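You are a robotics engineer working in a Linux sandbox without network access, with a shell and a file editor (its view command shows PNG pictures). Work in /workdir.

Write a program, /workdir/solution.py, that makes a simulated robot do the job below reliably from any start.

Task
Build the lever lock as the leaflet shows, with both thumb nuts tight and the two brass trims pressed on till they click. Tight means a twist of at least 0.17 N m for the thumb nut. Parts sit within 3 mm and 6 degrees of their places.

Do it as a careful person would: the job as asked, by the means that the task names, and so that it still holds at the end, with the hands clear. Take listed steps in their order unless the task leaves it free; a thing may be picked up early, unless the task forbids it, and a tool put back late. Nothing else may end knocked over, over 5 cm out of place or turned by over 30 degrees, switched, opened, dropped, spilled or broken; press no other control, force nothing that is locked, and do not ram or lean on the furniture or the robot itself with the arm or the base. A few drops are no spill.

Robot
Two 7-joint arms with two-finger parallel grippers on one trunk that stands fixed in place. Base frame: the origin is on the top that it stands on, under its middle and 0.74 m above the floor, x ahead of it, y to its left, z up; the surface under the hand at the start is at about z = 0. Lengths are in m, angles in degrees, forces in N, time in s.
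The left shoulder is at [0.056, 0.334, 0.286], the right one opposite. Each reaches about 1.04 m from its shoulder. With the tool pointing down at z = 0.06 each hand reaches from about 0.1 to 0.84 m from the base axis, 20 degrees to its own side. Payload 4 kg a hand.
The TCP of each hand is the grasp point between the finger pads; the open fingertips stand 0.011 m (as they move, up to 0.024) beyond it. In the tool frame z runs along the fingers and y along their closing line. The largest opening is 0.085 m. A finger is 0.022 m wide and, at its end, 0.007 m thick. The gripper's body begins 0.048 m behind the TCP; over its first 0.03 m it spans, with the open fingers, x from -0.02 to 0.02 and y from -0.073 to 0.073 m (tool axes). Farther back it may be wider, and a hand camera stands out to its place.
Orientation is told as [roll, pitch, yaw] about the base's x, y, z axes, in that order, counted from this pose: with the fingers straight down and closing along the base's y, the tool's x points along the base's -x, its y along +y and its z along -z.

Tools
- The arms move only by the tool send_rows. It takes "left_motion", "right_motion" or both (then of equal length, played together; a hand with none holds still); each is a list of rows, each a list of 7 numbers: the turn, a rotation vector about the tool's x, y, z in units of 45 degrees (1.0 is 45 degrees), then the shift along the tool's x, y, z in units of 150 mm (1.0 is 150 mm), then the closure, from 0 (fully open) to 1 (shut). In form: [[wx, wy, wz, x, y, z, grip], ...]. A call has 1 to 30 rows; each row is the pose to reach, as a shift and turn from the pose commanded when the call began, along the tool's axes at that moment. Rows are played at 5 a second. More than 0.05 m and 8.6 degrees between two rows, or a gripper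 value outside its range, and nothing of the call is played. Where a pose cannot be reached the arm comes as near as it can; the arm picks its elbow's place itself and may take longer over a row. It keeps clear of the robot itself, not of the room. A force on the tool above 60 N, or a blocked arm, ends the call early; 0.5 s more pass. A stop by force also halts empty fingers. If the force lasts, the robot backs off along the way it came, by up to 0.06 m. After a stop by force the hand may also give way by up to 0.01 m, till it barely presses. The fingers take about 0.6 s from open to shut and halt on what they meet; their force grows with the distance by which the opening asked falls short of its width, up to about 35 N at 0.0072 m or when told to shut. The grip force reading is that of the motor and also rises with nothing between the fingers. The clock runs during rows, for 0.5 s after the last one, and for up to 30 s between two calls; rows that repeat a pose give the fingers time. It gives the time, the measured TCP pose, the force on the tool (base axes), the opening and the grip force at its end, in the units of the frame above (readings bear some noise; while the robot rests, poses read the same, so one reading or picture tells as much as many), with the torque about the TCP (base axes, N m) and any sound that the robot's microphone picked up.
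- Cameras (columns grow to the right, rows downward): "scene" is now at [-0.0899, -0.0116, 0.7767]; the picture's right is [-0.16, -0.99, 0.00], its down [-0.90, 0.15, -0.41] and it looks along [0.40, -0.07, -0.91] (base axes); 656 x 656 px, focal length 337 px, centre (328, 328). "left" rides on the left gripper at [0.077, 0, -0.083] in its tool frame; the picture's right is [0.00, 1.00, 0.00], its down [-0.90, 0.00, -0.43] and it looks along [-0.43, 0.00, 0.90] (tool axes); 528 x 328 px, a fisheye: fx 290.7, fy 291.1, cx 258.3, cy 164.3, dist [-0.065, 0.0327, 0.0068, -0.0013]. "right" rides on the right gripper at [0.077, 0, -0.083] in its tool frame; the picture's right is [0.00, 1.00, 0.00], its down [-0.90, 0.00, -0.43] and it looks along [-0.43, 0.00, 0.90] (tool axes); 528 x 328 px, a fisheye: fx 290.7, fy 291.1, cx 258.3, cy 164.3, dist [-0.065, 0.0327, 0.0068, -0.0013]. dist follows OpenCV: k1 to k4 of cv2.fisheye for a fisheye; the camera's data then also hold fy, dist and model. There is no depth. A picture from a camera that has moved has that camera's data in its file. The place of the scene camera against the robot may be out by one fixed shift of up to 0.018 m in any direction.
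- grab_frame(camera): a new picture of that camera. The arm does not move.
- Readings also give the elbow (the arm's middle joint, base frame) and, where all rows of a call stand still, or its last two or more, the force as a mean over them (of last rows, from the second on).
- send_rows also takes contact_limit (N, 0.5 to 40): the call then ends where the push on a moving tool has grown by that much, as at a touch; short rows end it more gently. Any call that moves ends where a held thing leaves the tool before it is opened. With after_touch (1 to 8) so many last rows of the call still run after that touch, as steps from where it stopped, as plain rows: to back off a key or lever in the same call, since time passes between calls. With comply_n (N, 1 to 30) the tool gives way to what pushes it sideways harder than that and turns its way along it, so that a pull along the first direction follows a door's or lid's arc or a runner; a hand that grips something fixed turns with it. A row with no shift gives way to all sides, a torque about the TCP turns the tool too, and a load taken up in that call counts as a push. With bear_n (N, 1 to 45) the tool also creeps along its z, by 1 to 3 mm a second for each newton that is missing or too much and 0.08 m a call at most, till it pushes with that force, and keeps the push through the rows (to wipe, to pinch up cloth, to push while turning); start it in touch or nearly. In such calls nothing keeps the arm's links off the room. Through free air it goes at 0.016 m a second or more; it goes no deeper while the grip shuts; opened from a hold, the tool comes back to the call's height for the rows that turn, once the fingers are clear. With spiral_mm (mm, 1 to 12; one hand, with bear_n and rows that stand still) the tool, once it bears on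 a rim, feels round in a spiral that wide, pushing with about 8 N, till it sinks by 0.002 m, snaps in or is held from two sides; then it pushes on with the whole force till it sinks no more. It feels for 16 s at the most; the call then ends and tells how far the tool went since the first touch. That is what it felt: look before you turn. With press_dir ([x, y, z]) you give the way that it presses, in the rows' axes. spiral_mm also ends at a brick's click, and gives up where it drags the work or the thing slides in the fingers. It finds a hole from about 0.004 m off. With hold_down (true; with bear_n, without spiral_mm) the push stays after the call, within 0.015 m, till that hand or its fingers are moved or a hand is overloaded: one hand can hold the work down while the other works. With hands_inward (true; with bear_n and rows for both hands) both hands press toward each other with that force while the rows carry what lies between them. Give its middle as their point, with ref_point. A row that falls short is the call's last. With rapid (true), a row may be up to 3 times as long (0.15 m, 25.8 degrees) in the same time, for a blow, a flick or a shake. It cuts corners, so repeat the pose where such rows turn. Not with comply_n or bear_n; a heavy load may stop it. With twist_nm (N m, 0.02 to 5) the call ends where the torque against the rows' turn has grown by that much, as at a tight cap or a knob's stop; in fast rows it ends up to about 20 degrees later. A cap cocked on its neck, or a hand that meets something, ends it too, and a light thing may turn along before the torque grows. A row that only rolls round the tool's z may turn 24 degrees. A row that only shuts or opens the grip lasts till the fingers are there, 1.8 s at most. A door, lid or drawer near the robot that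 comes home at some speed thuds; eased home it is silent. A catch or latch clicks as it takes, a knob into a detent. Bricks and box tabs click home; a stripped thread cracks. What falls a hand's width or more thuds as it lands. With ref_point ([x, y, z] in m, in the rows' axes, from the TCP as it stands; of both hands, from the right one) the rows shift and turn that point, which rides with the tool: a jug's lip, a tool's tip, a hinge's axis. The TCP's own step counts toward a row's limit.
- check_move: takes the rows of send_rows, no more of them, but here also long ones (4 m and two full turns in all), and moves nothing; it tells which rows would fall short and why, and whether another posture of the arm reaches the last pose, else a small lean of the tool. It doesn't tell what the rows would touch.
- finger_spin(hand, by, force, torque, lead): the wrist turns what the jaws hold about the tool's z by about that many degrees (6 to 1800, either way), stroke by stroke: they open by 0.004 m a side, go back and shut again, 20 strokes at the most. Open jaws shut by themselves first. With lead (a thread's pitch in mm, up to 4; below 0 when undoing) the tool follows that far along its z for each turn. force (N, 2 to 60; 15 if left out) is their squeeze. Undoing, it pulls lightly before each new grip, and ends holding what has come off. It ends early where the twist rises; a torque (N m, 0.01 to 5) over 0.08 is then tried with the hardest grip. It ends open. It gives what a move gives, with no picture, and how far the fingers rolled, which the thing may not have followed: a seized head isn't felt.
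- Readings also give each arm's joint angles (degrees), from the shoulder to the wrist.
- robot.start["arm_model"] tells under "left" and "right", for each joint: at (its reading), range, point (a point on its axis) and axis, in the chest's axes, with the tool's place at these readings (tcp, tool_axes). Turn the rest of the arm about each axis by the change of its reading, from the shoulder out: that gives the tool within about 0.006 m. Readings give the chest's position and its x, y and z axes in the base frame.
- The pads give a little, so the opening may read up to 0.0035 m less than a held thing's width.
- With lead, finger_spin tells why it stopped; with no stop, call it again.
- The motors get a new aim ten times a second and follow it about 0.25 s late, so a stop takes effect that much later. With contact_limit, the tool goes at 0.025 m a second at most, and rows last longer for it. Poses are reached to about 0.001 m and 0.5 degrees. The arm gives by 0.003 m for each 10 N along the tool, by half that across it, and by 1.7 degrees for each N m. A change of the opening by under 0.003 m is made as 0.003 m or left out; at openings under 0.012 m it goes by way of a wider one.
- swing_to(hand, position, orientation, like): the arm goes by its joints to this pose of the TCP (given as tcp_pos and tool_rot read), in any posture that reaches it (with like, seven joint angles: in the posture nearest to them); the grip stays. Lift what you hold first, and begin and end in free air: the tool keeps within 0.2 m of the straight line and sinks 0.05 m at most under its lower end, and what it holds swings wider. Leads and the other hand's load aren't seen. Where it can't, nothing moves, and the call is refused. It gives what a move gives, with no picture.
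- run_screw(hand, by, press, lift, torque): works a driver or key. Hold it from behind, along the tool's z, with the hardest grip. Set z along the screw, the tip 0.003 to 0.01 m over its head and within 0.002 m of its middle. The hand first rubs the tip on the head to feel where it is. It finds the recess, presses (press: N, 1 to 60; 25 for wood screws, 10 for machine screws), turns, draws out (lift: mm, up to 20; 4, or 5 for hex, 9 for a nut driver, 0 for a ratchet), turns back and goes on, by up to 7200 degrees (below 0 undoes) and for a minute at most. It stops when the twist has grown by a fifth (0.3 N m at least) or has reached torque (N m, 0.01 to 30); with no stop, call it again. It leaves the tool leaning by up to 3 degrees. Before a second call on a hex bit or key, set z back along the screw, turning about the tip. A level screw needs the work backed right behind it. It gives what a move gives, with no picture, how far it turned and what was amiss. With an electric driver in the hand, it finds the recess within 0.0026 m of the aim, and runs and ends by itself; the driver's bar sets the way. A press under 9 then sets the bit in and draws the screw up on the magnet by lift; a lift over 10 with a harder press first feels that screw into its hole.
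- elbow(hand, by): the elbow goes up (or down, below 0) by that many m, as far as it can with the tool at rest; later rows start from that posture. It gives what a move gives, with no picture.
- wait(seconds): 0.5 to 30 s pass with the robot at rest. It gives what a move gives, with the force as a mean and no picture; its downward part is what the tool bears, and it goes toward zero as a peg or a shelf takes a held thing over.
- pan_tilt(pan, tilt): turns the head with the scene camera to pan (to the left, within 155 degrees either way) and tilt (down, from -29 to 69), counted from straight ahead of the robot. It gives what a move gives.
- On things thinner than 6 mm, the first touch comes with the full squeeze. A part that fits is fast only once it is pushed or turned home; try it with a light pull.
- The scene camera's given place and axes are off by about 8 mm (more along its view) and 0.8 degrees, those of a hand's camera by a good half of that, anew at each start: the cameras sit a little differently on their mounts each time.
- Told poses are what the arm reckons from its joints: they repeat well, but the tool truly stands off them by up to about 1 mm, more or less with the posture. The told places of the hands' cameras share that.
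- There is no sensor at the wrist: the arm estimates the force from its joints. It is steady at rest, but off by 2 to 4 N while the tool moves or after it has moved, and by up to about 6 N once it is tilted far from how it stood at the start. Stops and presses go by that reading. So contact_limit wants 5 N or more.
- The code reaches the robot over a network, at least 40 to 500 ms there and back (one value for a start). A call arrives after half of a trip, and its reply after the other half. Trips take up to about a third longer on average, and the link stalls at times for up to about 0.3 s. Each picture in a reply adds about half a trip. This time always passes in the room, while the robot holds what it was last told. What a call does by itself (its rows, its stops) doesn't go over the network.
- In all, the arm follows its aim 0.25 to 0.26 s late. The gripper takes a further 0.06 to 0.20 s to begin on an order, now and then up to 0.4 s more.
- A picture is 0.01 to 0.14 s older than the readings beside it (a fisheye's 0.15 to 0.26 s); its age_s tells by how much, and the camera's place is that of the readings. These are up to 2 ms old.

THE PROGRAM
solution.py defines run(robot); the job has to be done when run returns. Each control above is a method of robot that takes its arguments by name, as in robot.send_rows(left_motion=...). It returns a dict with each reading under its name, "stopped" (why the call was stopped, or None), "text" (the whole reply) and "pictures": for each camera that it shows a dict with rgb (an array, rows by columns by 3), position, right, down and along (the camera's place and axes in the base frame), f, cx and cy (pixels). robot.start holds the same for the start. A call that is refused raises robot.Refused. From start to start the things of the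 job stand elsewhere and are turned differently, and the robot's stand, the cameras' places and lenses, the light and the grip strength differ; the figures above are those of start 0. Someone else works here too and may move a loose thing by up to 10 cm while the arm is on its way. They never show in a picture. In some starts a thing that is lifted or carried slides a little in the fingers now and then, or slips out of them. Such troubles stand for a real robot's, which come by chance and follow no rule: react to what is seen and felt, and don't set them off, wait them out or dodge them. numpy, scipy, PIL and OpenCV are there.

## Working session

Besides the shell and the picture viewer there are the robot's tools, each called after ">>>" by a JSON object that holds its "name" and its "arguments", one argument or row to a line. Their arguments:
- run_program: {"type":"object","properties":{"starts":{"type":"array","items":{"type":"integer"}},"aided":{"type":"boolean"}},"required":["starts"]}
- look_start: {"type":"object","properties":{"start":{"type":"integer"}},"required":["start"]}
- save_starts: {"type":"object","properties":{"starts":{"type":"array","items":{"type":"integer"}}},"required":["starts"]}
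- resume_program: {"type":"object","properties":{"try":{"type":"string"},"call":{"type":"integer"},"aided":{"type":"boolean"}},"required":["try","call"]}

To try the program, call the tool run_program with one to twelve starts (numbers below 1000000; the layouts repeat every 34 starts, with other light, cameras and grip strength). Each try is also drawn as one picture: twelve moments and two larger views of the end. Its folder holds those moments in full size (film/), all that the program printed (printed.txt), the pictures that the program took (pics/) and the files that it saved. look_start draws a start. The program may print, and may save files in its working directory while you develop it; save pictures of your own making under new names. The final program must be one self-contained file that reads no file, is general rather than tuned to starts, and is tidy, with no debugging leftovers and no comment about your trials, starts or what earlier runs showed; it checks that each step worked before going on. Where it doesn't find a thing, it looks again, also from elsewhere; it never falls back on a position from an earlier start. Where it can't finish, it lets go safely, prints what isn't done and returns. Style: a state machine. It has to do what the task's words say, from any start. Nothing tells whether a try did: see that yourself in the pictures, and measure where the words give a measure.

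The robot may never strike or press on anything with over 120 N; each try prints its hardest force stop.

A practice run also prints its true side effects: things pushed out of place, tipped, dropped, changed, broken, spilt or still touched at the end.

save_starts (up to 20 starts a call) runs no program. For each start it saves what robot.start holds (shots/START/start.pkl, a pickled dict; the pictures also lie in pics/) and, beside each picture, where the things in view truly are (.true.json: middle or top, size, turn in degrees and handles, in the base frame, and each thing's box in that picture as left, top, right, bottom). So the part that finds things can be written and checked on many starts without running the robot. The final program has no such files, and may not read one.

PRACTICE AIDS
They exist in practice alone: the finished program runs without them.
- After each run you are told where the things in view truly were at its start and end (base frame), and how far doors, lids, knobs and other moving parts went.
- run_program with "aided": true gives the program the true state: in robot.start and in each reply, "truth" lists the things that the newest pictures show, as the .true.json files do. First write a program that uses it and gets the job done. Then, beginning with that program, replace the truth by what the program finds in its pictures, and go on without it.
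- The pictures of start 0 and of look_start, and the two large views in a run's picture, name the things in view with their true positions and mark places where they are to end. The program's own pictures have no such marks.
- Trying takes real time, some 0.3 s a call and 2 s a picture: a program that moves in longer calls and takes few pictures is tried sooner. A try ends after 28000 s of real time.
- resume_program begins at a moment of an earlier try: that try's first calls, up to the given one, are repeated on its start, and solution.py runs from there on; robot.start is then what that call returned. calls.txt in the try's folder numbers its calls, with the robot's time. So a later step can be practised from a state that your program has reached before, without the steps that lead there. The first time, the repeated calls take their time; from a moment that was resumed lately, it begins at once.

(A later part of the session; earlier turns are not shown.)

```bash
cd /workdir && cat src/40_finding.py
```

```text
# ----------------------------------------------------------------------------------------------
# Finding things in pictures
# ----------------------------------------------------------------------------------------------

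def case_guesses(picture):
    """Poses at which the picture may show the case, the likeliest first."""
    tiles = np.array(list(itertools.product(range(-100, 900, 130), range(-900, 950, 130), [0])), float)
    tiles = tiles[picture.inside(picture.project(tiles), 10)]
    found = [match(picture, CASE_OUTLINE, [planar(*tile, yaw) for yaw in range(0, 180, 6)], 75)[0] for tile in tiles]
    guesses = []
    for _, pose in sorted(found, key=lambda item: -item[0])[:5]:
        for flip in (0, 180):
            near = match(picture, CASE, [pose @ turn(z=flip + yaw) for yaw in (-3, 0, 3)], 12)[0][1]
            near = fit([picture], CASE, near, [10, 10, 3, 0, 0, 10])
            guesses.append((agreement(picture, CASE, near) + 0.15 * paper_behind(picture, near), near))
    return sorted(guesses, key=lambda item: -item[0])


def paper_behind(picture, case):
    """How bright the picture is where the leaflet stands behind a case in this pose, from 0 to 1."""
    x, z = np.meshgrid(np.linspace(-180, 180, 19), np.linspace(10, 150, 8))
    pixels = picture.project(apply(case, np.dstack([x, LEAFLET_FOOT + z * np.tan(LEAFLET_SLOPE), z])))
    return float(np.median(picture.sample(pixels).min(2))) / 255


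def locate(picture, shape, poses, radius, tint=None, others=(), step=10.0, tries=3):
    """The likeliest few poses of a thing that lies within `radius` of one of these, which are `step` degrees apart."""
    found = []
    for score, pose in match(picture, shape, poses, radius, tint)[:tries]:
        if score < 0.45 and len(poses) > 1 and tint is not None:
            break
        middle = apply(pose, shape.points.mean(0))
        about = [planar(*middle, yaw) @ shift(*-middle) @ pose for yaw in np.array([-0.4, -0.2, 0, 0.2, 0.4]) * step]
        pose = match(picture, shape, about, 6, tint)[0][1] if step else pose
        found.append(fit([picture], shape, pose, [2, 2, 0, 0, 0, 3], shift(*middle), others))
    return found


def large_things(picture, shape):
    """Poses at which a large flat thing may lie anywhere in the picture."""
    rough = match(picture.levelled(2.5), shape, [planar(*picture.eye[:2], 0, yaw) for yaw in range(0, 360, 5)], 330)
    return [locate(picture, shape, [pose @ turn(z=flip) for flip in (0, 180)], 20, step=8, tries=1)[0] for _, pose in rough[:2]]


def patches(picture, colour, taken=0):
    """Points on the bench where the picture shows patches of this colour outside the `taken` pixels, the clearest first."""
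    thinnest = np.ones([int({"coil": 3, "steel": 7}.get(colour, 4) / picture.grain) + 1] * 2)
    smooth = cv2.GaussianBlur(cv2.morphologyEx(picture.tint(colour) * (1 - taken), cv2.MORPH_OPEN, thinnest), (0, 0), 3 / picture.grain)
    rows, columns = np.nonzero((smooth == cv2.dilate(smooth, np.ones((5, 5)))) & (smooth > 0.25))
    order = np.argsort(-smooth[rows, columns])
    points = picture.on_plane(np.c_[columns, rows][order].astype(float), 12)
    return spaced(points[length(points - picture.eye) < 480], 18)


def lying_keys(picture, heights):
    """Points at which the picture may show the key lying flat at one of these heights, the likeliest first."""
    poses = [planar(*picture.eye[:2], z, yaw) @ rest for z in heights for rest in KEY.rests for yaw in range(0, 360, 8)]
    return spaced([apply(pose, KEY.middle) for _, pose in match(picture.levelled(1.5), KEY.shape, poses, 200)], 25)


def meet(pictures, kind, pose, radius):
    """Slides the part over each picture and puts it where the lines of sight meet; gives a score and that pose."""
    middle, scores, points = apply(pose, kind.shape.points.mean(0)), [], []
    for picture in pictures:
        score, moved = (match(picture, kind.shape, [pose], radius, picture.tint(kind.colour)) or [(0, pose)])[0]
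        scores.append(score)
        points.append(middle + (moved - pose)[:3, 3])
    rays = unit(np.array(points) - [picture.eye for picture in pictures])
    across = 1.002 * np.eye(3) - rays[:, None] * rays[..., None]
    point = np.linalg.solve(across.sum(0), np.einsum("nij,nj->i", across, points))
    miss = length(np.einsum("nij,nj->ni", across, point - points)).max()
    return np.mean(scores) - 0.04 * max(0, miss - 1), shift(*(point - middle)) @ pose


def attitudes(pictures, kind, point, radius, count):
    """The likeliest poses of a part that lies anyhow near the point: each on one of its sides, and tilted to fit best."""
    sides = [planar(*point, yaw) @ side @ shift(*-kind.middle) for side in kind.sides
             for yaw in np.arange(0, 360 / (kind.turns if abs(side[2, 2]) > 0.9 else 1), np.clip(400 / kind.radius, 8, 20))]
    begun = []
    for _, pose in sorted((meet(pictures, kind, pose, radius) for pose in sides), key=lambda item: -item[0]):
        if len(begun) < count and all(apart(pose @ twin, old)[1] > 35 for old in begun for twin in kind.twins):
            begun.append(pose)
            best = meet(pictures, kind, pose, 5)
            for angle, axis in itertools.product((22, 14, 8), np.eye(3)):
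                tilted = (best[1] @ kind.turned(*axis * way) for way in (angle, -angle))
                best = max(best, *(meet(pictures, kind, pose, 4) for pose in tilted), key=lambda item: item[0])
            yield pose, best[1]


def settled(kind, pose, relief):
    """The pose near this one in which the part lies lowest on the relief."""
    middle = apply(pose, kind.middle)
    tilts = Rotation.from_rotvec(grid(np.arange(-12, 13), np.arange(-12, 13), 0), degrees=True)
    points = (apply(pose, kind.shape.points[::2]) - middle) @ tilts.as_matrix().transpose(0, 2, 1)
    sinks = relief.headroom(points * (0.93, 0.93, 1) + middle)
    best = np.argmax(sinks - 0.3 * tilts.magnitude())
    return shift(*middle - sinks[best] * UP) @ turn(*tilts[best].as_rotvec(degrees=True)) @ shift(*-middle) @ pose


def likeness(picture, kind, pose, others=()):
    """How well the picture bears out a part in this pose, by its edges and its colour: 0 to 1."""
    shown = picture.shows(apply(pose, kind.shape.points[::4]), others).mean()
    edges = agreement(picture, kind.shape, pose, others)
    if kind in BOARDS:
        top = np.dstack(np.meshgrid(*np.linspace(kind.shape.low, kind.shape.high, 12)[1:-1, :2].T, BOARD))
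        red, _, blue = np.moveaxis(picture.sample(picture.project(apply(pose, top))), 2, 0)
        edges *= np.interp(np.mean(red > 1.25 * blue), (0.2, 0.5), (0.5, 1.05))
    if shown < 0.3 or kind.colour is None:
        return (1.5 if kind is KEY else 1.3) * edges * min(1.0, 0.2 + shown)
    body, tint = picture.silhouette(kind.shape, pose), picture.tint(kind.colour)
    rim = int(2 * picture.focal[0] / length(pose[:3, 3] - picture.eye)) + 1
    around = cv2.dilate(body, None, iterations=2 * rim) > cv2.dilate(body, None, iterations=rim // 2)
    colour = tint[body > 0].mean() - (0.5 if kind is FOLLOWER else 1) * tint[around].mean()
    return float(colour if kind is SPRING else (edges + colour) / 2) * min(1.0, 0.2 + shown)


def see_case(picture, guess, radius, others=(), shape=CASE):
    """The case's pose in the picture, sought within `radius` of the guess, and how well it fits."""
    if radius:
        yaws = np.arange(-(radius // 6), radius // 6 + 1) * 2
        guess = match(picture, CASE, [guess @ turn(z=yaw) for yaw in yaws], radius)[0][1]
    for spread in ([5, 5, 3, 0.5, 0.5, 3], [2, 2, 1, 0.3, 0.3, 1]):
        guess = fit([picture], shape, guess, spread, others=others)
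    return guess, agreement(picture, shape, guess, others)


def see_spindle(picture, pose):
    """How far the knob is turned from this pose, by the outline of its square spindle's tip; and a weight for that."""
    near, head = (cv2.dilate(picture.silhouette(shape, pose), None, iterations=margin)
                  for shape, margin in ((KNOB_SPINDLE, 4), (KNOB_HEAD, 2)))
    pixels, colours = np.argwhere(near > head)[:, ::-1], picture.image[near > head]
    if not picture.shows(apply(pose, [(0, 0, 0), (0, 0, 3)]), [(KNOB_HEAD, pose)]).all():
        return 0.0, 0.0

    def misfit(values):
        square = apply(pose @ turn(z=values[0]), KNOB_SPINDLE.solids[0][0][0])
        square = np.roll(square, 1 - np.argmin(length(square - picture.eye)), 0)[:3]
        outline = picture.project(np.r_[square[:1] + 10 * pose[:3, 2], square, square[2:] + 10 * pose[:3, 2]]) + values[1:3]
        normals = unit(np.diff(outline, axis=0))[:, ::-1] * (-1, 1)
        outside = (pixels @ normals.T - np.sum(outline[1:] * normals, 1)).max(1)
        terms = np.c_[np.ones(len(pixels)), pixels - outline[2], np.tanh(values[3] - outside)]
        return (colours - terms @ np.linalg.lstsq(terms, colours, rcond=None)[0]).ravel()

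    best = min((least_squares(misfit, [yaw, 0, 0, 0], x_scale=[5, 1, 1, 1], loss="soft_l1", f_scale=2, max_nfev=15)
                for yaw in (-30, 0, 30)), key=lambda result: result.cost)
    doubt = np.abs(best.fun).mean() / np.abs(colours - np.median(colours, 0)).mean()
    return wrap(best.x[0], 90), min(1.5, (0.23 * unit(picture.eye - pose[:3, 3]) @ pose[:3, 2] / doubt) ** 2)


def see_held(picture, kind, held, trust):
    """The pose, in the tool's axes, of a part that was last known to be held in the given one; and how well it fits.

    A pose to which it may have slid must fit better by `trust`. The key shows too little of itself to tell."""
    grip, before = picture.tool @ shift(z=tip_depth(picture.opening) - 5), picture.tool @ held
    guesses = [before] if kind is KEY else [before, *slides(picture, kind.shape, before, grip)]
    fits = [fit([picture], kind.shape, guess, [1, 0.4, 0.7, 0.5, 1, 2], grip) for guess in guesses]
    worths = [likeness(picture, kind, pose) + trust * (rank == 0) for rank, pose in enumerate(fits)]
    note("held", np.array(worths))
    pose = fits[np.argmax(worths)]
    if kind is KNOB:
        pose = pose @ turn(z=yaw_of(inverse(pose) @ before))
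    return inverse(picture.tool) @ pose, max(worths)


class Part:
    """A part as it was last seen, from where, and how sure that sighting is.

    One that has `strayed` need not rest in its usual way; `views` are the close pictures taken of it where it lies."""

    def __init__(self, kind, pose, worth=1.0, eye=None, strayed=False):
        self.kind, self.pose, self.worth, self.strayed, self.views = kind, pose, worth, strayed, []
        self.eye = self.middle + 200 * UP if eye is None else eye

    @property
    def distance(self):
        return length(self.eye - self.middle)

    def seated(self, height):
        """The pose on the same line of sight in which the part rests at this height."""
        ray = self.eye - self.middle
        return shift(*ray * (height - apply(self.pose, self.kind.shape.points)[:, 2].min()) / ray[2]) @ self.pose

    @property
    def middle(self):
        return apply(self.pose, self.kind.middle)

    @property
    def points(self):
        return apply(self.pose, self.kind.shape.points[::3])

    def covers(self, picture, point):
        """Whether the picture shows this part where it would show the point."""
        return Delaunay(picture.project(self.points)).find_simplex(picture.project(point)) >= 0

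    def overlaps(self, other):
        gap = length(self.middle - other.middle)
        if self.strayed or other.strayed:
            return self.kind is other.kind and gap < self.kind.radius
        if gap > self.kind.radius + other.kind.radius or (self.kind in BOARDS) != (other.kind in BOARDS):
            return False
        return any(np.mean(Delaunay(a.points[:, :2]).find_simplex(b.points[:, :2]) >= 0) > 0.2
                   for a, b in ((self, other), (other, self)))


class Bench:
    """What is known of the bench: the case with the parts fitted so far, the boards and the loose parts."""

    SURE, DOUBTFUL = 0.55, 0.3

    def __init__(self, case, room):
        self.case, self.room = case, room
        self.fitted, self.loose, self.refuted, self.strayed = [], [], [], None

    @property
    def wanted(self):
        return BOARDS + [kind for kind, _ in STEPS[len(self.fitted):]]

    def of_kind(self, *kinds):
        return [part for part in self.loose if part.kind in kinds]

    def missing(self):
        """The kinds of which not all parts have been seen for sure."""
        sure = [part.kind for part in self.loose if part.worth > self.SURE]
        return [kind for kind in dict.fromkeys(self.wanted) if sure.count(kind) < self.wanted.count(kind)]

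    def lock(self):
        """The case and the fitted parts, as shapes with their poses."""
        return [(CASE, self.case), *((kind.shape, pose) for kind, pose in self.fitted_in_place())]

    def fitted_in_place(self):
        return [(kind, self.case @ place) for kind, place in self.fitted]

    def assembly(self):
        return Assembly([(CASE, np.eye(4)), *((kind.shape, place) for kind, place in self.fitted)])

    def spots(self):
        """A grid of points over the part of the bench where parts may lie."""
        spots = apply(self.case, grid(range(-480, 401, 30), range(-330, 391, 30), 8))
        return spots[(self.room.workplace(spots) > 10) & (self.room.robot(spots) > 10)]

    def things(self, without=None):
        """The lock and the loose parts, as shapes with their poses."""
        return self.lock() + [(part.kind.shape, part.pose) for part in self.loose if part is not without]

    def ours(self, points):
        """Which points lie on this kit's share of the bench."""
        x, y, _ = np.moveaxis(apply(self.room.back, points), -1, 0)
        return (x > -500) & (x < 410) & (y > -365) & (self.room.workplace(points) > -5) & (self.room.robot(points) > 0)

    def in_case(self, points):
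        return np.all(np.abs(apply(inverse(self.case), points)[..., :2]) < (85, 73), -1)

    def support(self, kind, eye, point):
        """The heights at which a part seen from the eye in line with the point may rest, the likeliest first."""
        for board in self.of_kind(*BOARDS):
            top, shape = 2 * BOARD if board.kind is LEVER_BOARD and kind in LEVERS else BOARD, board.kind.shape
            share = (top + kind.middle[2] - point[2]) / (eye[2] - point[2])
            local = apply(inverse(board.pose), point + (eye - point) * share)
            inside = min(*(local - shape.low)[:2], *(shape.high - local)[:2])
            if inside > -4:
                return [top] if inside > 4 else [top, 0]
        return [0]

    def share_shown(self, picture, part):
        points = part.points[::5]
        tall = [(other.kind.shape, other.pose) for other in self.of_kind(KEY, KNOB) if other is not part]
        return np.mean(picture.shows(points, [(CASE, self.case), *tall]) & self.room.in_sight(picture.eye, points, picture.balls))

    def rate(self, picture, kind, pose):
        part = Part(kind, pose, 0.0, picture.eye)
        if self.ours(part.points).mean() > 0.6 and self.in_case(part.points).mean() < 0.3:
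            clear = self.room.in_sight(picture.eye, part.points[::5], picture.balls).mean()
            part.worth = likeness(picture, kind, pose, [(CASE, self.case)]) * (1 + clear) / 2
        return part

    def track(self, picture, part):
        """The part as the picture shows it, if it has hardly moved."""
        kind = part.kind
        if kind is KEY and tilt_of(part.pose) < 20 and self.of_kind(KEY_BOARD):
            pose = self.of_kind(KEY_BOARD)[0].pose @ KEY_STAND
            return self.rate(picture, KEY, fit([picture], KEY.shape, pose, [0.5, 0.5, 0, 0, 0, 1]))
        pose = locate(picture, kind.shape, [part.pose], 6, picture.tint(kind.colour), [(CASE, self.case)], step=8 if kind.radius > 30 else 20)[0]
        return self.rate(picture, kind, pose)

    def recognise(self, picture, kind, point):
        """The part of this kind that best explains the patch at the point."""
        found = [Part(kind, np.eye(4), 0.0)]
        for height, (rank, rest) in itertools.product(self.support(kind, picture.eye, point), enumerate(kind.rests)):
            turns = kind.turns if abs(rest[2, 2]) > 0.99 else 1
            yaws = np.arange(0, 360 / turns, 15 if kind.radius < 25 else 10) if turns < ROUND else [0]
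            middle = picture.on_plane(picture.project(point), height + apply(rest, kind.middle)[2])
            poses = [planar(*middle[:2], height, yaw) @ rest for yaw in yaws]
            for pose in locate(picture, kind.shape, poses, kind.radius, picture.tint(kind.colour), [(CASE, self.case)],
                               step=12 * (turns < ROUND), tries=2):
                found.append(self.rate(picture, kind, pose))
                found[-1].worth -= 0.05 * (rank > 0)
        return max(found, key=lambda part: part.worth)

    def measure(self, picture, part):
        """The part as this close picture shows it, together with the earlier ones if it has not moved since."""
        now = self.track(picture, part)
        if part.kind.colour:
            now = max(now, self.recognise(picture, part.kind, part.middle), key=lambda sighting: sighting.worth)
        now.views = [picture, *(part.views if length(now.middle - part.middle) < 6 else [])]
        if len(now.views) > 1:
            now.pose = fit(now.views, part.kind.shape, now.pose, [2, 2, 0, 0, 0, 3], shift(*now.middle), [(CASE, self.case)])
        return now

    def confirm(self, picture, part):
        """The part, whose pose is well known, as this picture shows it."""
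        pose = fit([picture], part.kind.shape, part.pose, [1.5, 1.5, 0, 0, 0, 2], shift(*part.middle), self.lock())
        return Part(part.kind, pose, likeness(picture, part.kind, pose, self.lock()))

    def work_out(self, pictures, kind, point, radius, count=6, without=None):
        """The part that best explains what the pictures show near the point, if it may lie anyhow and on anything."""
        things = self.lock() + [(part.kind.shape, part.pose) for part in self.loose
                                if part.worth > self.SURE and not part.strayed and part is not without]
        relief, found = Relief(point, things), []

        def weigh(pose, at_rest):
            for spread in [[2, 2, 0.3, 0, 0, 4]] if at_rest else [[3, 3, 3, 6, 6, 6]] * 2:
                pose = fit(pictures, kind.shape, pose, spread, shift(*apply(pose, kind.middle)), things)
            if kind is SPRING:
                pose = pose @ kind.turned(x=-np.degrees(np.arctan2(pose[2, 1], pose[2, 2])))
            part = Part(kind, pose, 0.06 * at_rest - 0.04 * (kind.tilt(pose) > 140), pictures[-1].eye, strayed=True)
            sunk, gap = np.mean(relief.headroom(part.points[:, None]) < -2), relief.headroom(part.points, 1.5)
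            part.worth += np.mean([likeness(picture, kind, pose, things) for picture in pictures])
            part.worth -= 0.8 * sunk + np.clip(0.015 * (gap - 2), 0, 0.25) + np.mean(~self.ours(part.points))
            found.append(part)

        def weigh_both(plain, tilted):
            weigh(tilted, False)
            for pose in (plain, found[-1].pose):
                weigh(meet(pictures[:1], kind, settled(kind, pose, relief), 6)[1], True)

        for poses in attitudes(pictures, kind, point, radius, count):
            weigh_both(*poses)
        if kind is KEY:
            weigh_both(*[max(found, key=lambda part: part.worth).pose @ turn(z=180)] * 2)
        return max(found, key=lambda part: part.worth)

    def identify(self, pictures, part):
        """The part as these close pictures show it: as it was thought to lie, or anyhow near there or at a lead."""
        kind, lock = part.kind, self.lock()
        pose = fit(pictures, kind.shape, part.pose, [2, 2, 0, 0, 0, 4], shift(*part.middle), lock)
        worth = np.mean([likeness(picture, kind, pose, lock) for picture in pictures])
        found = [Part(kind, pose, worth, pictures[-1].eye, strayed=True)]
        for point in spaced([part.middle, *itertools.islice(self.leads(pictures[0], kind), 4)], 25):
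            found.append(self.work_out(pictures, kind, point, 22, without=part))
            if max(sighting.worth for sighting in found) > 0.6:
                break
        note("identify", np.array([sighting.worth for sighting in found]))
        return max(found, key=lambda sighting: sighting.worth)

    def sits(self, pictures, kind, place):
        """The pose, in the case's axes, in which the pictures show the part in its place; None if they do not."""
        others, found = self.lock(), []
        for picture in pictures:
            case, _ = see_case(picture, self.case, 0, [(kind.shape, self.case @ place)], self.assembly())
            pose = fit([picture], kind.shape, case @ place, [1.5, 1.5, 0.5, 0.5, 0.5, 3], others=others)
            worth = agreement(picture, kind.shape, pose, others) + likeness(picture, kind, pose, others)
            note("sits", worth, (inverse(case @ place) @ pose)[:3, 3], rotation_vector(inverse(case @ place) @ pose))
            show(picture, [(self.assembly(), case), (kind.shape, pose)])
            found.append((worth, level(inverse(case) @ pose, place[2, 3])))
        worth, pose = max(found, key=lambda item: item[0])
        least = 1.15 if kind in (*LEVERS, *TRIMS, COVER) else 0.75
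        return pose if worth > least and np.all(apart(pose, place) < (2.6, 5)) else None

    def leads(self, picture, kind):
        """Points at which the picture may show a part of this kind that has strayed, the likeliest first."""
        if kind is COVER:
            points = [apply(pose, kind.middle) for pose in large_things(picture, kind.shape)]
        elif kind is KEY:
            points = lying_keys(picture, (2, LID + 3))[:6]
        else:
            known = self.fitted_in_place() + [(part.kind, part.pose) for part in self.loose if part.worth > self.SURE]
            alike = {"brass": "yellow", "yellow": "brass"}.get(kind.colour), kind.colour
            masks = [picture.silhouette(other.shape, pose) for other, pose in known if other.colour and other.colour in alike]
            taken = cv2.dilate(np.max([0 * picture.rgb[..., 0], *masks], 0), None, iterations=3)
            points = patches(picture, kind.colour, taken)
        for point in points:
            ray = picture.on_plane(picture.project(point), np.arange(80.0, 5, -2)[:, None])
            point = ray[np.argmax(np.r_[Relief(point, self.things()).headroom(ray[:-1, None]) < 6, True])]
            if self.ours(point) and self.room.in_sight(picture.eye, point[None], picture.balls) and picture.shows(point[None]):
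                yield point

    def search(self, picture, kinds):
        """Adds the parts of these kinds that the picture shows in places not yet accounted for."""
        for kind in kinds:
            if kind is KEY and self.of_kind(KEY_BOARD):
                self.add([self.track(picture, Part(KEY, KEY_STAND))])
            if kind is self.strayed:
                self.add([self.work_out([picture], kind, point, min(kind.radius, 40), 3)
                          for point in itertools.islice(self.leads(picture, kind), 5)])
            if kind.colour is None and kind is not KEY:
                self.add([self.rate(picture, kind, pose) for pose in large_things(picture, kind.shape)])
        for colour in COLOURS:
            if any(kind.colour == colour for kind in kinds):
                alike = [kind for kind in dict.fromkeys(self.wanted) if kind.colour == colour]
                points = patches(picture, colour)
                points = points[self.ours(points) & ~self.in_case(points) & picture.shows(points, [(CASE, self.case)])]
                for point in points[self.room.in_sight(picture.eye, points, picture.balls)][:12]:
                    sure = [part for part in self.loose if part.worth > self.SURE and part.kind not in BOARDS]
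                    if not any(part.covers(picture, point) for part in sure):
                        self.add([self.recognise(picture, kind, point) for kind in alike])

    def add(self, sightings):
        """Keeps the surest sightings that do not overlap, as many of each kind as are wanted."""
        for part in sightings:
            part.strayed = part.kind is self.strayed
        sightings, self.loose = self.loose + sightings, []
        for part in sorted(sightings, key=lambda part: -part.worth):
            room = self.wanted.count(part.kind) > len(self.of_kind(part.kind))
            refuted = sum((old.kind, old.strayed) == (part.kind, part.strayed) and length(old.middle - part.middle) < 15
                          for old in self.refuted)
            if room and part.worth > self.DOUBTFUL + 0.25 * refuted and not any(map(part.overlaps, self.loose)):
                self.loose.append(part)

    def replace(self, part, *parts):
        self.loose = [*parts, *(other for other in self.loose if other is not part)]

    def refute(self, part):
        """Forgets a part that is not where it was thought to be."""
        self.replace(part)
        self.refuted.append(part)

    def observe(self, picture, known=None):
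        """Checks the known parts that the picture shows, but for the `known` one, and looks for the missing ones."""
        for part in sorted(self.loose, key=lambda part: part.kind not in BOARDS):
            distance = length(part.middle - picture.eye)
            steady = part is known or part.strayed
            if not steady and distance < max(part.distance, 260) and self.share_shown(picture, part) > 0.85:
                now = self.track(picture, part)
                if now.worth > min(part.worth, self.SURE) and now.distance < part.distance + 40:
                    part.pose, part.worth, part.eye = now.pose, now.worth, now.eye
                elif now.worth < self.DOUBTFUL + 0.1:
                    part.worth = min(part.worth, self.DOUBTFUL + 0.01)
        sought = []
        while kinds := [kind for kind in self.missing() if kind not in sought]:
            self.search(picture, kinds)
            sought += kinds
        for part in self.loose:
            heights = self.support(part.kind, part.eye, part.middle)
            steady = part is known or part.strayed or part.kind in BOARDS
            if not steady and all(length(part.seated(z) - part.pose).max() > 1 for z in heights):
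                part.pose = part.seated(heights[0])
```

```bash
cd /workdir && cat src/70_planning.py src/65_views.py
```

```text
# ----------------------------------------------------------------------------------------------
# Choosing how to hold a part so that it can be both taken and put in its place
# ----------------------------------------------------------------------------------------------

# Ways to hold a part, as arrays: the tool's poses in the part's axes, the part's widths and the costs.
Holds = collections.namedtuple("Holds", "tools widths costs")
Stand = collections.namedtuple("Stand", "cost tool opening pose")
Plan = collections.namedtuple("Plan", "cost part arm held width take put final")

LEANS = [0, *(sign * lean for lean in (5, 10, 15, 20, *range(28, 180, 8)) for sign in (1, -1))]
STEEPEST = 60.5
STROKE, POKE = 96, 13


def holds_from(rows):
    return Holds(*map(np.array, zip(*rows)))


@functools.cache
def holds_of(kind, rescue=False):
    """All ways to hold the part; those that have less of it between the pads cost more."""
    rows = []
    for grip, side, lean in itertools.product([*kind.grips, *kind.rescue * rescue], (-90, 90)[:1 + kind.turns % 2], LEANS):
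        closing = turn(y=90) if grip.yaw is None else turn(z=grip.yaw)
        tool = shift(*grip.point) @ closing @ tool_at((0, 0, 0), side, lean)
        acrosses = (0, 4, -4, 7.5, -7.5, 9, -9)[:7 if rescue else 5]
        for (rank, share), across in itertools.product(enumerate((1, 0.78, 0.57, 0.42, 0.25)), acrosses):
            if grip.depth * share > 2:
                rows.append((tool @ shift(across, 0, grip.depth * share - tip_depth(grip.width)), grip.width,
                             grip.cost + 0.6 * rank + abs(across) / 5 + 4 * (kind is KNOB and lean < -10)))
    return holds_from(rows)


def way_out(tool):
    """The steepest direction in which the pads slide off what they hold."""
    return unit(UP - tool[:3, 1] * tool[2, 1])


def backed(tool, distance):
    return shift(*way_out(tool) * distance) @ tool


def swung(start, end):
    """The shortest turn from one direction to another."""
    return turn(*unit(np.cross(start, end) + (1e-9, 0, 0)) * np.degrees(np.arccos(np.clip(start @ end, -1, 1))))


def load_of(kind, held):
    """Balls round a part that is held in this pose of the tool's axes."""
    box = np.array(list(itertools.product(*np.linspace(kind.shape.points.min(0), kind.shape.points.max(0), 3).T)))
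    return np.c_[apply(held, box), np.full(len(box), 4)]


@functools.cache
def outer_faces(kind):
    """The faces of the part's hull, each as its normal divided by its distance from the centre of mass."""
    planes = np.unique(ConvexHull(kind.shape.points - kind.shape.centre).equations.round(3), axis=0)
    return planes[:, :3] / -planes[:, 3:]


def tumbles(kind, tool, width):
    """Ways to let go of a part that is held so: the directions in its axes that point down, the heights and the costs.

    What counts most is how near to a good rest the part will topple."""
    good = np.array([-(rest @ twin)[2, :3] for rest in kind.rests[:None if kind in (KEY, KNOB) else 1] for twin in kind.twins])
    slants = [(turn(z=yaw) @ turn(y=slant))[:3, 2] for slant in (25, 42, 55) for yaw in range(0, 360, 45)]
    downs = np.r_[[good[np.argmax(good @ tool[:3, 2])]], np.array([UP, *slants]) @ tool[:3, :3].T]
    faces, landed = outer_faces(kind), downs[:, None] + 0.13 * np.r_[np.eye(3), -np.eye(3)]
    for _ in range(6):
        landed = unit(faces[np.argmax(landed @ faces.T, -1)])
    part, hand = ((points @ downs.T).max(0) for points in (kind.shape.points, apply(tool, hand_corners(width + 10))))
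    heights, upright = np.maximum(0, 0.8 + hand - part), downs @ tool[:3, 2]
    costs = 12 * np.arccos(np.clip((landed @ good.T).max(-1), -1, 1)).mean(1) + 2 * np.arccos(np.clip((downs @ good.T).max(1), -1, 1))
    usable = (upright > 0.52) & (np.ptp(kind.shape.points @ downs.T, axis=0) < 100)
    return downs, heights, np.where(usable, costs + heights / 3 + 2 * (1 - upright), np.inf)


def strokes(nut, tool):
    """The poses between which the tool turns to run the nut down."""
    return [about(nut, share * STROKE) @ tool for share in (-0.5, 0, 0.5)]


class Site:
    """A pose at which a part is to be taken or put, among the things round it.

    At its `seat` in the lock a steep slant costs more, and a nut needs room for the hand's strokes.
    Only the holds with the indices `among` are thought of. In a tight spot the fingers may come down `askew`,
    opened wider, and turn the part by that angle as they shut. Their closing line may slope by the sine `roll`.
    Tool poses near the `failed` ones cost more."""

    def __init__(self, room, kind, pose, things, holds, failed, seat=False, among=slice(None), askew=0, roll=0.6):
        self.room, self.kind, self.pose, self.holds, self.failed, self.seat = room, kind, pose, holds, failed, seat
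        self.around, self.owns = Relief(apply(pose, kind.middle), things), {}
        self.wider, pose = round(26 * np.tan(np.radians(abs(askew)))), about(pose @ shift(*kind.middle), askew) @ pose
        self.poses, self.known, self.unreached = pose @ np.array(kind.twins), {}, set()
        slants = np.full((len(holds.costs), len(self.poses)), np.inf)
        if not askew or self.around.headroom(apply(pose, 0.8 * kind.shape.points + 0.2 * kind.middle)) > 0:
            slants[among] = self._slants(self.poses @ holds.tools[among, None], holds.widths[among, None] + self.wider, roll)
        self.costs = slants / 12 + (np.maximum(slants - 20, 0) / 6 if seat else 0) + np.sqrt(abs(askew)) / 2
        self.floors = self.costs.min(1)
        self.fingers = functools.cache(self._fingers)

    def _own_room(self, points, way=UP):
        """How far the points could go on against this direction before one of them meets the part itself."""
        key = tuple(np.round(way * 30))
        if key not in self.owns:
            frame = shift(z=300) @ swung(way, UP) @ shift(*-apply(self.pose, self.kind.middle))
            self.owns[key] = frame, Relief(frame[:3, 3] * 0, [(self.kind.shape, frame @ self.pose)])
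        frame, relief = self.owns[key]
        return relief.headroom(apply(frame, points))

    def _slants(self, tools, widths, roll):
        """How much each of these tool poses slants, the closing line's slope counted in; infinite where it is of no use."""
        slants, slopes = np.degrees(np.arccos(np.clip(-tools[..., 2, 2], -1, 1))), np.abs(tools[..., 2, 1])
        usable = (slants <= STEEPEST) & (slopes < roll)
        for width in np.unique(widths):
            some = usable & (widths == width)
            points = hand_corners(width + 1.5) @ tools[some][:, :3, :3].transpose(0, 2, 1) + tools[some][:, None, :3, 3]
            usable[some] = (self.around.headroom(points) > 0) & ((self._own_room(points) > 0) | (slopes[some] > 0.03))
        return np.where(usable, slants + 20 * slopes, np.inf)

    def _fingers(self, hold, twin):
        """The cost of the cramped room that the fingers have here, and how far to open them; None if they have none."""
        tool, width = self.poses[twin] @ self.holds.tools[hold], self.holds.widths[hold] + self.wider
        way = way_out(tool)
        if self._own_room(apply(tool, hand_points(width + 1.5)), way) < 0:
            return None
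        for cost, spare, margin in ((0, 10, 3), (0.3, 6, 2.5), (0.8, 4.5, 1.5), (1.6, 4, 0.5), (3, 3, 0), (6, 1, 0)):
            points = apply(tool, hand_points(width - self.wider, width + spare))
            swept = points + np.arange(0, 61 if way[2] < 0.999 else 1, 10)[:, None, None] * way
            if self.around.headroom(swept, margin).min() > 0.4 and self._own_room(points[-2 * len(FINGER_BODY.points):], way) > 0:
                if self.room.clearance(points[::7]) > margin:
                    cost += sum(3 for old in self.failed if np.all(apart(old, tool) < (8, 12)))
                    return cost, max(width + max(spare, 3), 12.5)
        return None

    def reached(self, arm, stand):
        """Whether the arm can come down to this stand."""
        tool = stand.tool
        attitude = arm.side, *np.round(tool[:3, :3] * 20).ravel()
        if attitude not in self.unreached:
            turns = strokes(stand.pose, tool) if self.seat and self.kind is NUT else []
            if self.room.stance(arm.limb, [raised(tool, load_of(self.kind, inverse(tool) @ stand.pose)), tool, *turns]):
                return True
        self.unreached.add(attitude)
        return False

    def stand(self, arm, hold):
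        """The best way for this arm to stand here with the hold of this index; None if there is none."""
        if (arm.side, hold) not in self.known:
            options = []
            for twin in np.flatnonzero(np.isfinite(self.costs[hold])):
                tool = self.poses[twin] @ self.holds.tools[hold]
                bend = arm.limb.bend(tool)
                room = self.fingers(hold, twin) if 22 < bend < 146 else None
                if room:
                    roll = abs(arm.limb.sketch(tool)[6])
                    ease = max(0, 45 - bend) / 15 + max(0, bend - 135) / 10 + roll / 400 + max(0, roll - 150) / 8
                    ease += max(0, 280 - length(tool[:2, 3] - arm.limb.shoulder[:2] * (1, -1))) / 100
                    options.append(Stand(room[0] + ease + self.costs[hold, twin], tool, room[1], self.poses[twin]))
            options.sort(key=lambda option: option.cost)
            self.known[arm.side, hold] = next((option for option in options if self.reached(arm, option)), None)
        return self.known[arm.side, hold]

    def handy(self, arms):
        """Indices of the holds that can be used here, as far as the tool's attitude tells."""
        holds, found = np.argsort(self.holds.costs + self.floors)[:np.isfinite(self.floors).sum()], set()
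        attitudes = list(map(tuple, np.round(self.holds.tools[holds, :3, :3], 2).reshape(-1, 9)))
        for hold, attitude in zip(holds, attitudes):
            if attitude not in found and any(self.stand(arm, hold) for arm in arms):
                found.add(attitude)
        return holds[[attitude in found for attitude in attitudes]]


def best_plan(arms, part, here, there, limit=np.inf):
    """The cheapest way under the limit for one arm to bring the part from one site to the other, or None."""
    best, holds = None, here.holds
    floors = holds.costs + here.floors + there.floors
    for hold in np.argsort(floors):
        if floors[hold] >= limit:
            break
        for arm in arms:
            put = there.stand(arm, hold)
            take = put and here.stand(arm, hold)
            if take and holds.costs[hold] + take.cost + put.cost < limit:
                limit = holds.costs[hold] + take.cost + put.cost
                best = Plan(limit, part, arm, inverse(holds.tools[hold]), holds.widths[hold], take, put, there.seat)
    return best


class Planner:
    def __init__(self, bench):
        self.bench, self.failed = bench, []

    def site(self, part, pose, holds=None, **options):
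        return Site(self.bench.room, part.kind, pose, self.bench.things(part), holds or holds_of(part.kind), self.failed, **options)

    def free_spots(self, part):
        """Places on the bench where the part can be set down, those with most room and nearest the case first."""
        spots = apply(self.bench.case, grid(range(-400, 341, 30), range(-280, 181, 30), 0))
        things = [apply(self.bench.case, CASE.points[::5]), *(other.points for other in self.bench.loose if other is not part)]
        room = self.bench.room
        gaps = np.min([cdist(spots[:, :2], np.concatenate(things)[:, :2]).min(1), room.workplace(spots),
                       room.robot(spots + 100 * UP) - 40], 0) - part.kind.radius
        covered = np.any([Delaunay(points[:, :2]).find_simplex(spots[:, :2]) >= 0 for points in things], 0)
        costs = length(spots - self.bench.case[:3, 3]) - 5 * np.minimum(gaps, 50)
        return spaced((spots[index] for index in np.argsort(costs) if gaps[index] > 12 and not covered[index]), 80)

    def stops(self, part, spot):
        """The poses in which the part can rest at this spot."""
        return [planar(*spot, yaw) @ rest for rest in part.kind.rests
                for yaw in range(0, 360 // (part.kind.turns if abs(rest[2, 2]) > 0.99 else 1), 45)]

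    def plan(self, arms, parts, goal):
        """How to bring one of the parts to the goal, or else to a stop on the way; None if there is no way."""
        first = parts[0]
        if first.strayed and first.kind not in (KEY, KNOB) and first.kind.tilt(first.pose) > 12:
            return self.rescue(arms, first)
        there = self.site(first, goal, seat=True)
        best = self._cheapest(arms, [(part, self.site(part, part.pose)) for part in parts], there)
        if not best or best.take.opening < best.width + 3.5:
            skews = [(part, self.site(part, part.pose, askew=askew)) for askew in (12, -12, 24, -24, 36, -36)
                     for part in parts if part.kind.turns < ROUND or 10 < tilt_of(part.pose) < 170]
            best = self._cheapest(arms, skews, there, best)
        return best or self.rescue(arms, first)

    def _cheapest(self, arms, heres, there, best=None):
        for part, here in heres:
            best = best_plan(arms, part, here, there, best.cost if best else np.inf) or best
        if best and (best.cost < 10 or len(heres) > 2):
            return best
        puts, limit = there.handy(arms), best.cost - 3 if best else np.inf
        for part, here in heres:
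            takes = here.handy(arms)
            for count, spot in enumerate(self.free_spots(part)[:8] if len(takes) and len(puts) else []):
                if best and count > 2 - len(heres):
                    break
                for stop in self.stops(part, spot):
                    second = best_plan(arms, part, self.site(part, stop, among=puts), there, limit)
                    first = second and best_plan(arms, part, here, self.site(part, stop, among=takes), limit - second.cost)
                    if first:
                        best, limit = first, first.cost + second.cost - 1
        return best

    def stand(self, plan, pose, **options):
        """The stand for the plan's arm and hold with the part in this pose; None if there is none."""
        holds = holds_from([(inverse(plan.held), plan.width, 0)])
        return self.site(plan.part, pose, holds, **options).stand(plan.arm, 0)

    def rescue(self, arms, part):
        """How to take a part that lies badly and to let it go at a free spot, as near to upright as can be; or None."""
        holds, best, tried = holds_of(part.kind, rescue=True), None, set()
        ends = functools.cache(lambda hold: tumbles(part.kind, holds.tools[hold], holds.widths[hold])[2].min())
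        for askew in (0, 15, -15, 30, -30):
            here = self.site(part, part.pose, holds, askew=askew)
            floors = {hold: holds.costs[hold] + here.floors[hold] + ends(hold) for hold in np.flatnonzero(np.isfinite(here.floors))}
            for hold, arm in itertools.product(sorted(floors, key=floors.get), arms):
                limit, attitude = best.cost if best else np.inf, (arm.side, *np.round(holds.tools[hold, :3, :3], 2).ravel())
                if floors[hold] >= limit or len(tried) > (8 if best else 40):
                    break
                take = attitude not in tried and here.stand(arm, hold)
                if take and holds.costs[hold] + take.cost + ends(hold) < limit:
                    tried.add(attitude)
                    best = self.way_down(Plan(holds.costs[hold] + take.cost, part, arm, inverse(holds.tools[hold]),
                                              holds.widths[hold], take, None, False), limit) or best
        return best

    def way_down(self, plan, limit=np.inf):
        """The plan changed so that it lets the held part go on the bench; None if that cannot be done under the limit."""
        kind, spots = plan.part.kind, self.free_spots(plan.part)[:6]
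        for down, height, cost in sorted(zip(*tumbles(kind, inverse(plan.held), plan.width)), key=lambda way: way[2]):
            for spot in spots if plan.cost + cost < limit else []:
                poses = (planar(*spot[:2], height, yaw) @ kind.resting(swung(down, -UP)) for yaw in range(0, 360, 45))
                if stands := [stand for pose in poses if (stand := self.stand(plan, pose, roll=0.85))]:
                    return plan._replace(cost=plan.cost + cost, put=min(stands, key=lambda stand: stand.cost), final=False)
        return None

    def pokes(self, arms, part):
        """Arms and tool poses that have both fingertips on a fitted part, beside its hole; the best first."""
        top = *part.kind.middle[:2], part.kind.shape.high[2] + 1
        holds = holds_from([(tool_at(top, yaw, lean) @ shift(-11 * np.sign(lean), 0, -tip_depth(POKE)), POKE, 0)
                            for yaw in range(0, 360 // part.kind.turns, 30) for lean in LEANS[:11]])
        site = self.site(part, part.pose, holds)
        options = [(stand.cost + rank - tilt_of(stand.tool) / 4, arm, stand.tool) for rank, arm in enumerate(arms)
                   for hold in range(len(holds.costs)) if (stand := site.stand(arm, hold))]
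        if not options:
            raise NoWay("no hand gets there to press")
        return [option[1:] for option in sorted(options, key=lambda option: option[0])]


# ----------------------------------------------------------------------------------------------
# Choosing views of the bench
# ----------------------------------------------------------------------------------------------

class Lookout:
    def __init__(self, cell):
        self.cell, self.clear, self.sight, self.screens = cell, {}, None, ()
        for arm in cell.arms:
            lens = arm.lens
            hidden = np.max([lens.silhouette(*finger) for finger in lens.fingers], 0)
            self.clear[arm] = cv2.erode(1 - hidden, np.ones((25, 25), np.uint8), borderValue=0).astype(bool)

    def framed(self, arm, tool, spots):
        """Which spots lie near enough, well inside the picture and beside the fingers."""
        local, clear = apply(inverse(tool @ arm.mount), spots), self.clear[arm]
        pixels = np.clip(arm.lens.pixels(local).astype(int), 0, np.array(clear.shape[::-1]) - 1)
        return clear[pixels[:, 1], pixels[:, 0]] & (length(local) < self.sight)

    def shown(self, arm, tool, joints, spots):
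        """Which of those are hidden neither by the robot nor by a leaflet or the screens."""
        shown = self.framed(arm, tool, spots)
        balls = np.r_[arm_balls(arm.limb, joints)[:12], self.cell.other(arm).balls]
        eye = (tool @ arm.mount)[:3, 3]
        shown[shown] = self.cell.room.in_sight(eye, spots[shown], balls) & ~hidden_by(self.screens, spots[shown], eye)
        return shown

    def views(self, spots, height, avoid=()):
        """Arms and tool poses that show the most spots for the least travel, best first."""
        cells = np.unique(np.round((spots - spots.mean(0))[:, :2] / 90), axis=0) * 90 + spots.mean(0)[:2]
        options = []
        for arm, place, yaw, lean in itertools.product(self.cell.arms, cells, range(0, 360, 30), (-15, 10)):
            ahead = 77 - (height + 83) * np.tan(np.radians(15 + lean))
            tool = tool_at(apply(planar(*place, height, yaw), [ahead, 0, 0]), yaw, lean)
            joints = arm.limb.sketch(tool)
            eye = (tool @ arm.mount)[:3, 3]
            if 22 < joints[3] < 142 and all(length(eye - other) > 70 for other in avoid):
                cost = 1 + np.abs(joints - arm.joints).max() / 120 + 0.2 * (lean > 0)
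                options.append((-self.framed(arm, tool, spots).sum() / cost, len(options), cost, arm, tool))
        heapq.heapify(options)
        while options and options[0][0] < 0:
            _, index, cost, arm, tool = heapq.heappop(options)
            if cost is None:
                yield arm, tool
                continue
            path = self.cell.room.stance(arm.limb, [tool], roomy=True)
            if path:
                crowded = ball_gap(arm_balls(arm.limb, path[0]), self.cell.other(arm).balls) < 35
                count = (self.framed(arm, tool, spots) if crowded else self.shown(arm, tool, path[0], spots)).sum()
                heapq.heappush(options, (-count / (cost + crowded), index, None, arm, tool))

    def look(self, spots, height, avoid=(), sight=450, screens=()):
        """Takes the best picture of the spots from within `sight` of them; gives it with the spots that it shows."""
        self.sight, self.screens = sight, screens
        for arm, tool in itertools.islice(self.views(spots, height, avoid), 12):
            try:
                self.cell.travel(arm, [tool], roomy=True)
            except NoWay:
                continue
            arm.open()
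            return arm.look(), self.shown(arm, arm.tool, arm.joints, spots)
        raise NoWay("no camera gets a view of that place")
```

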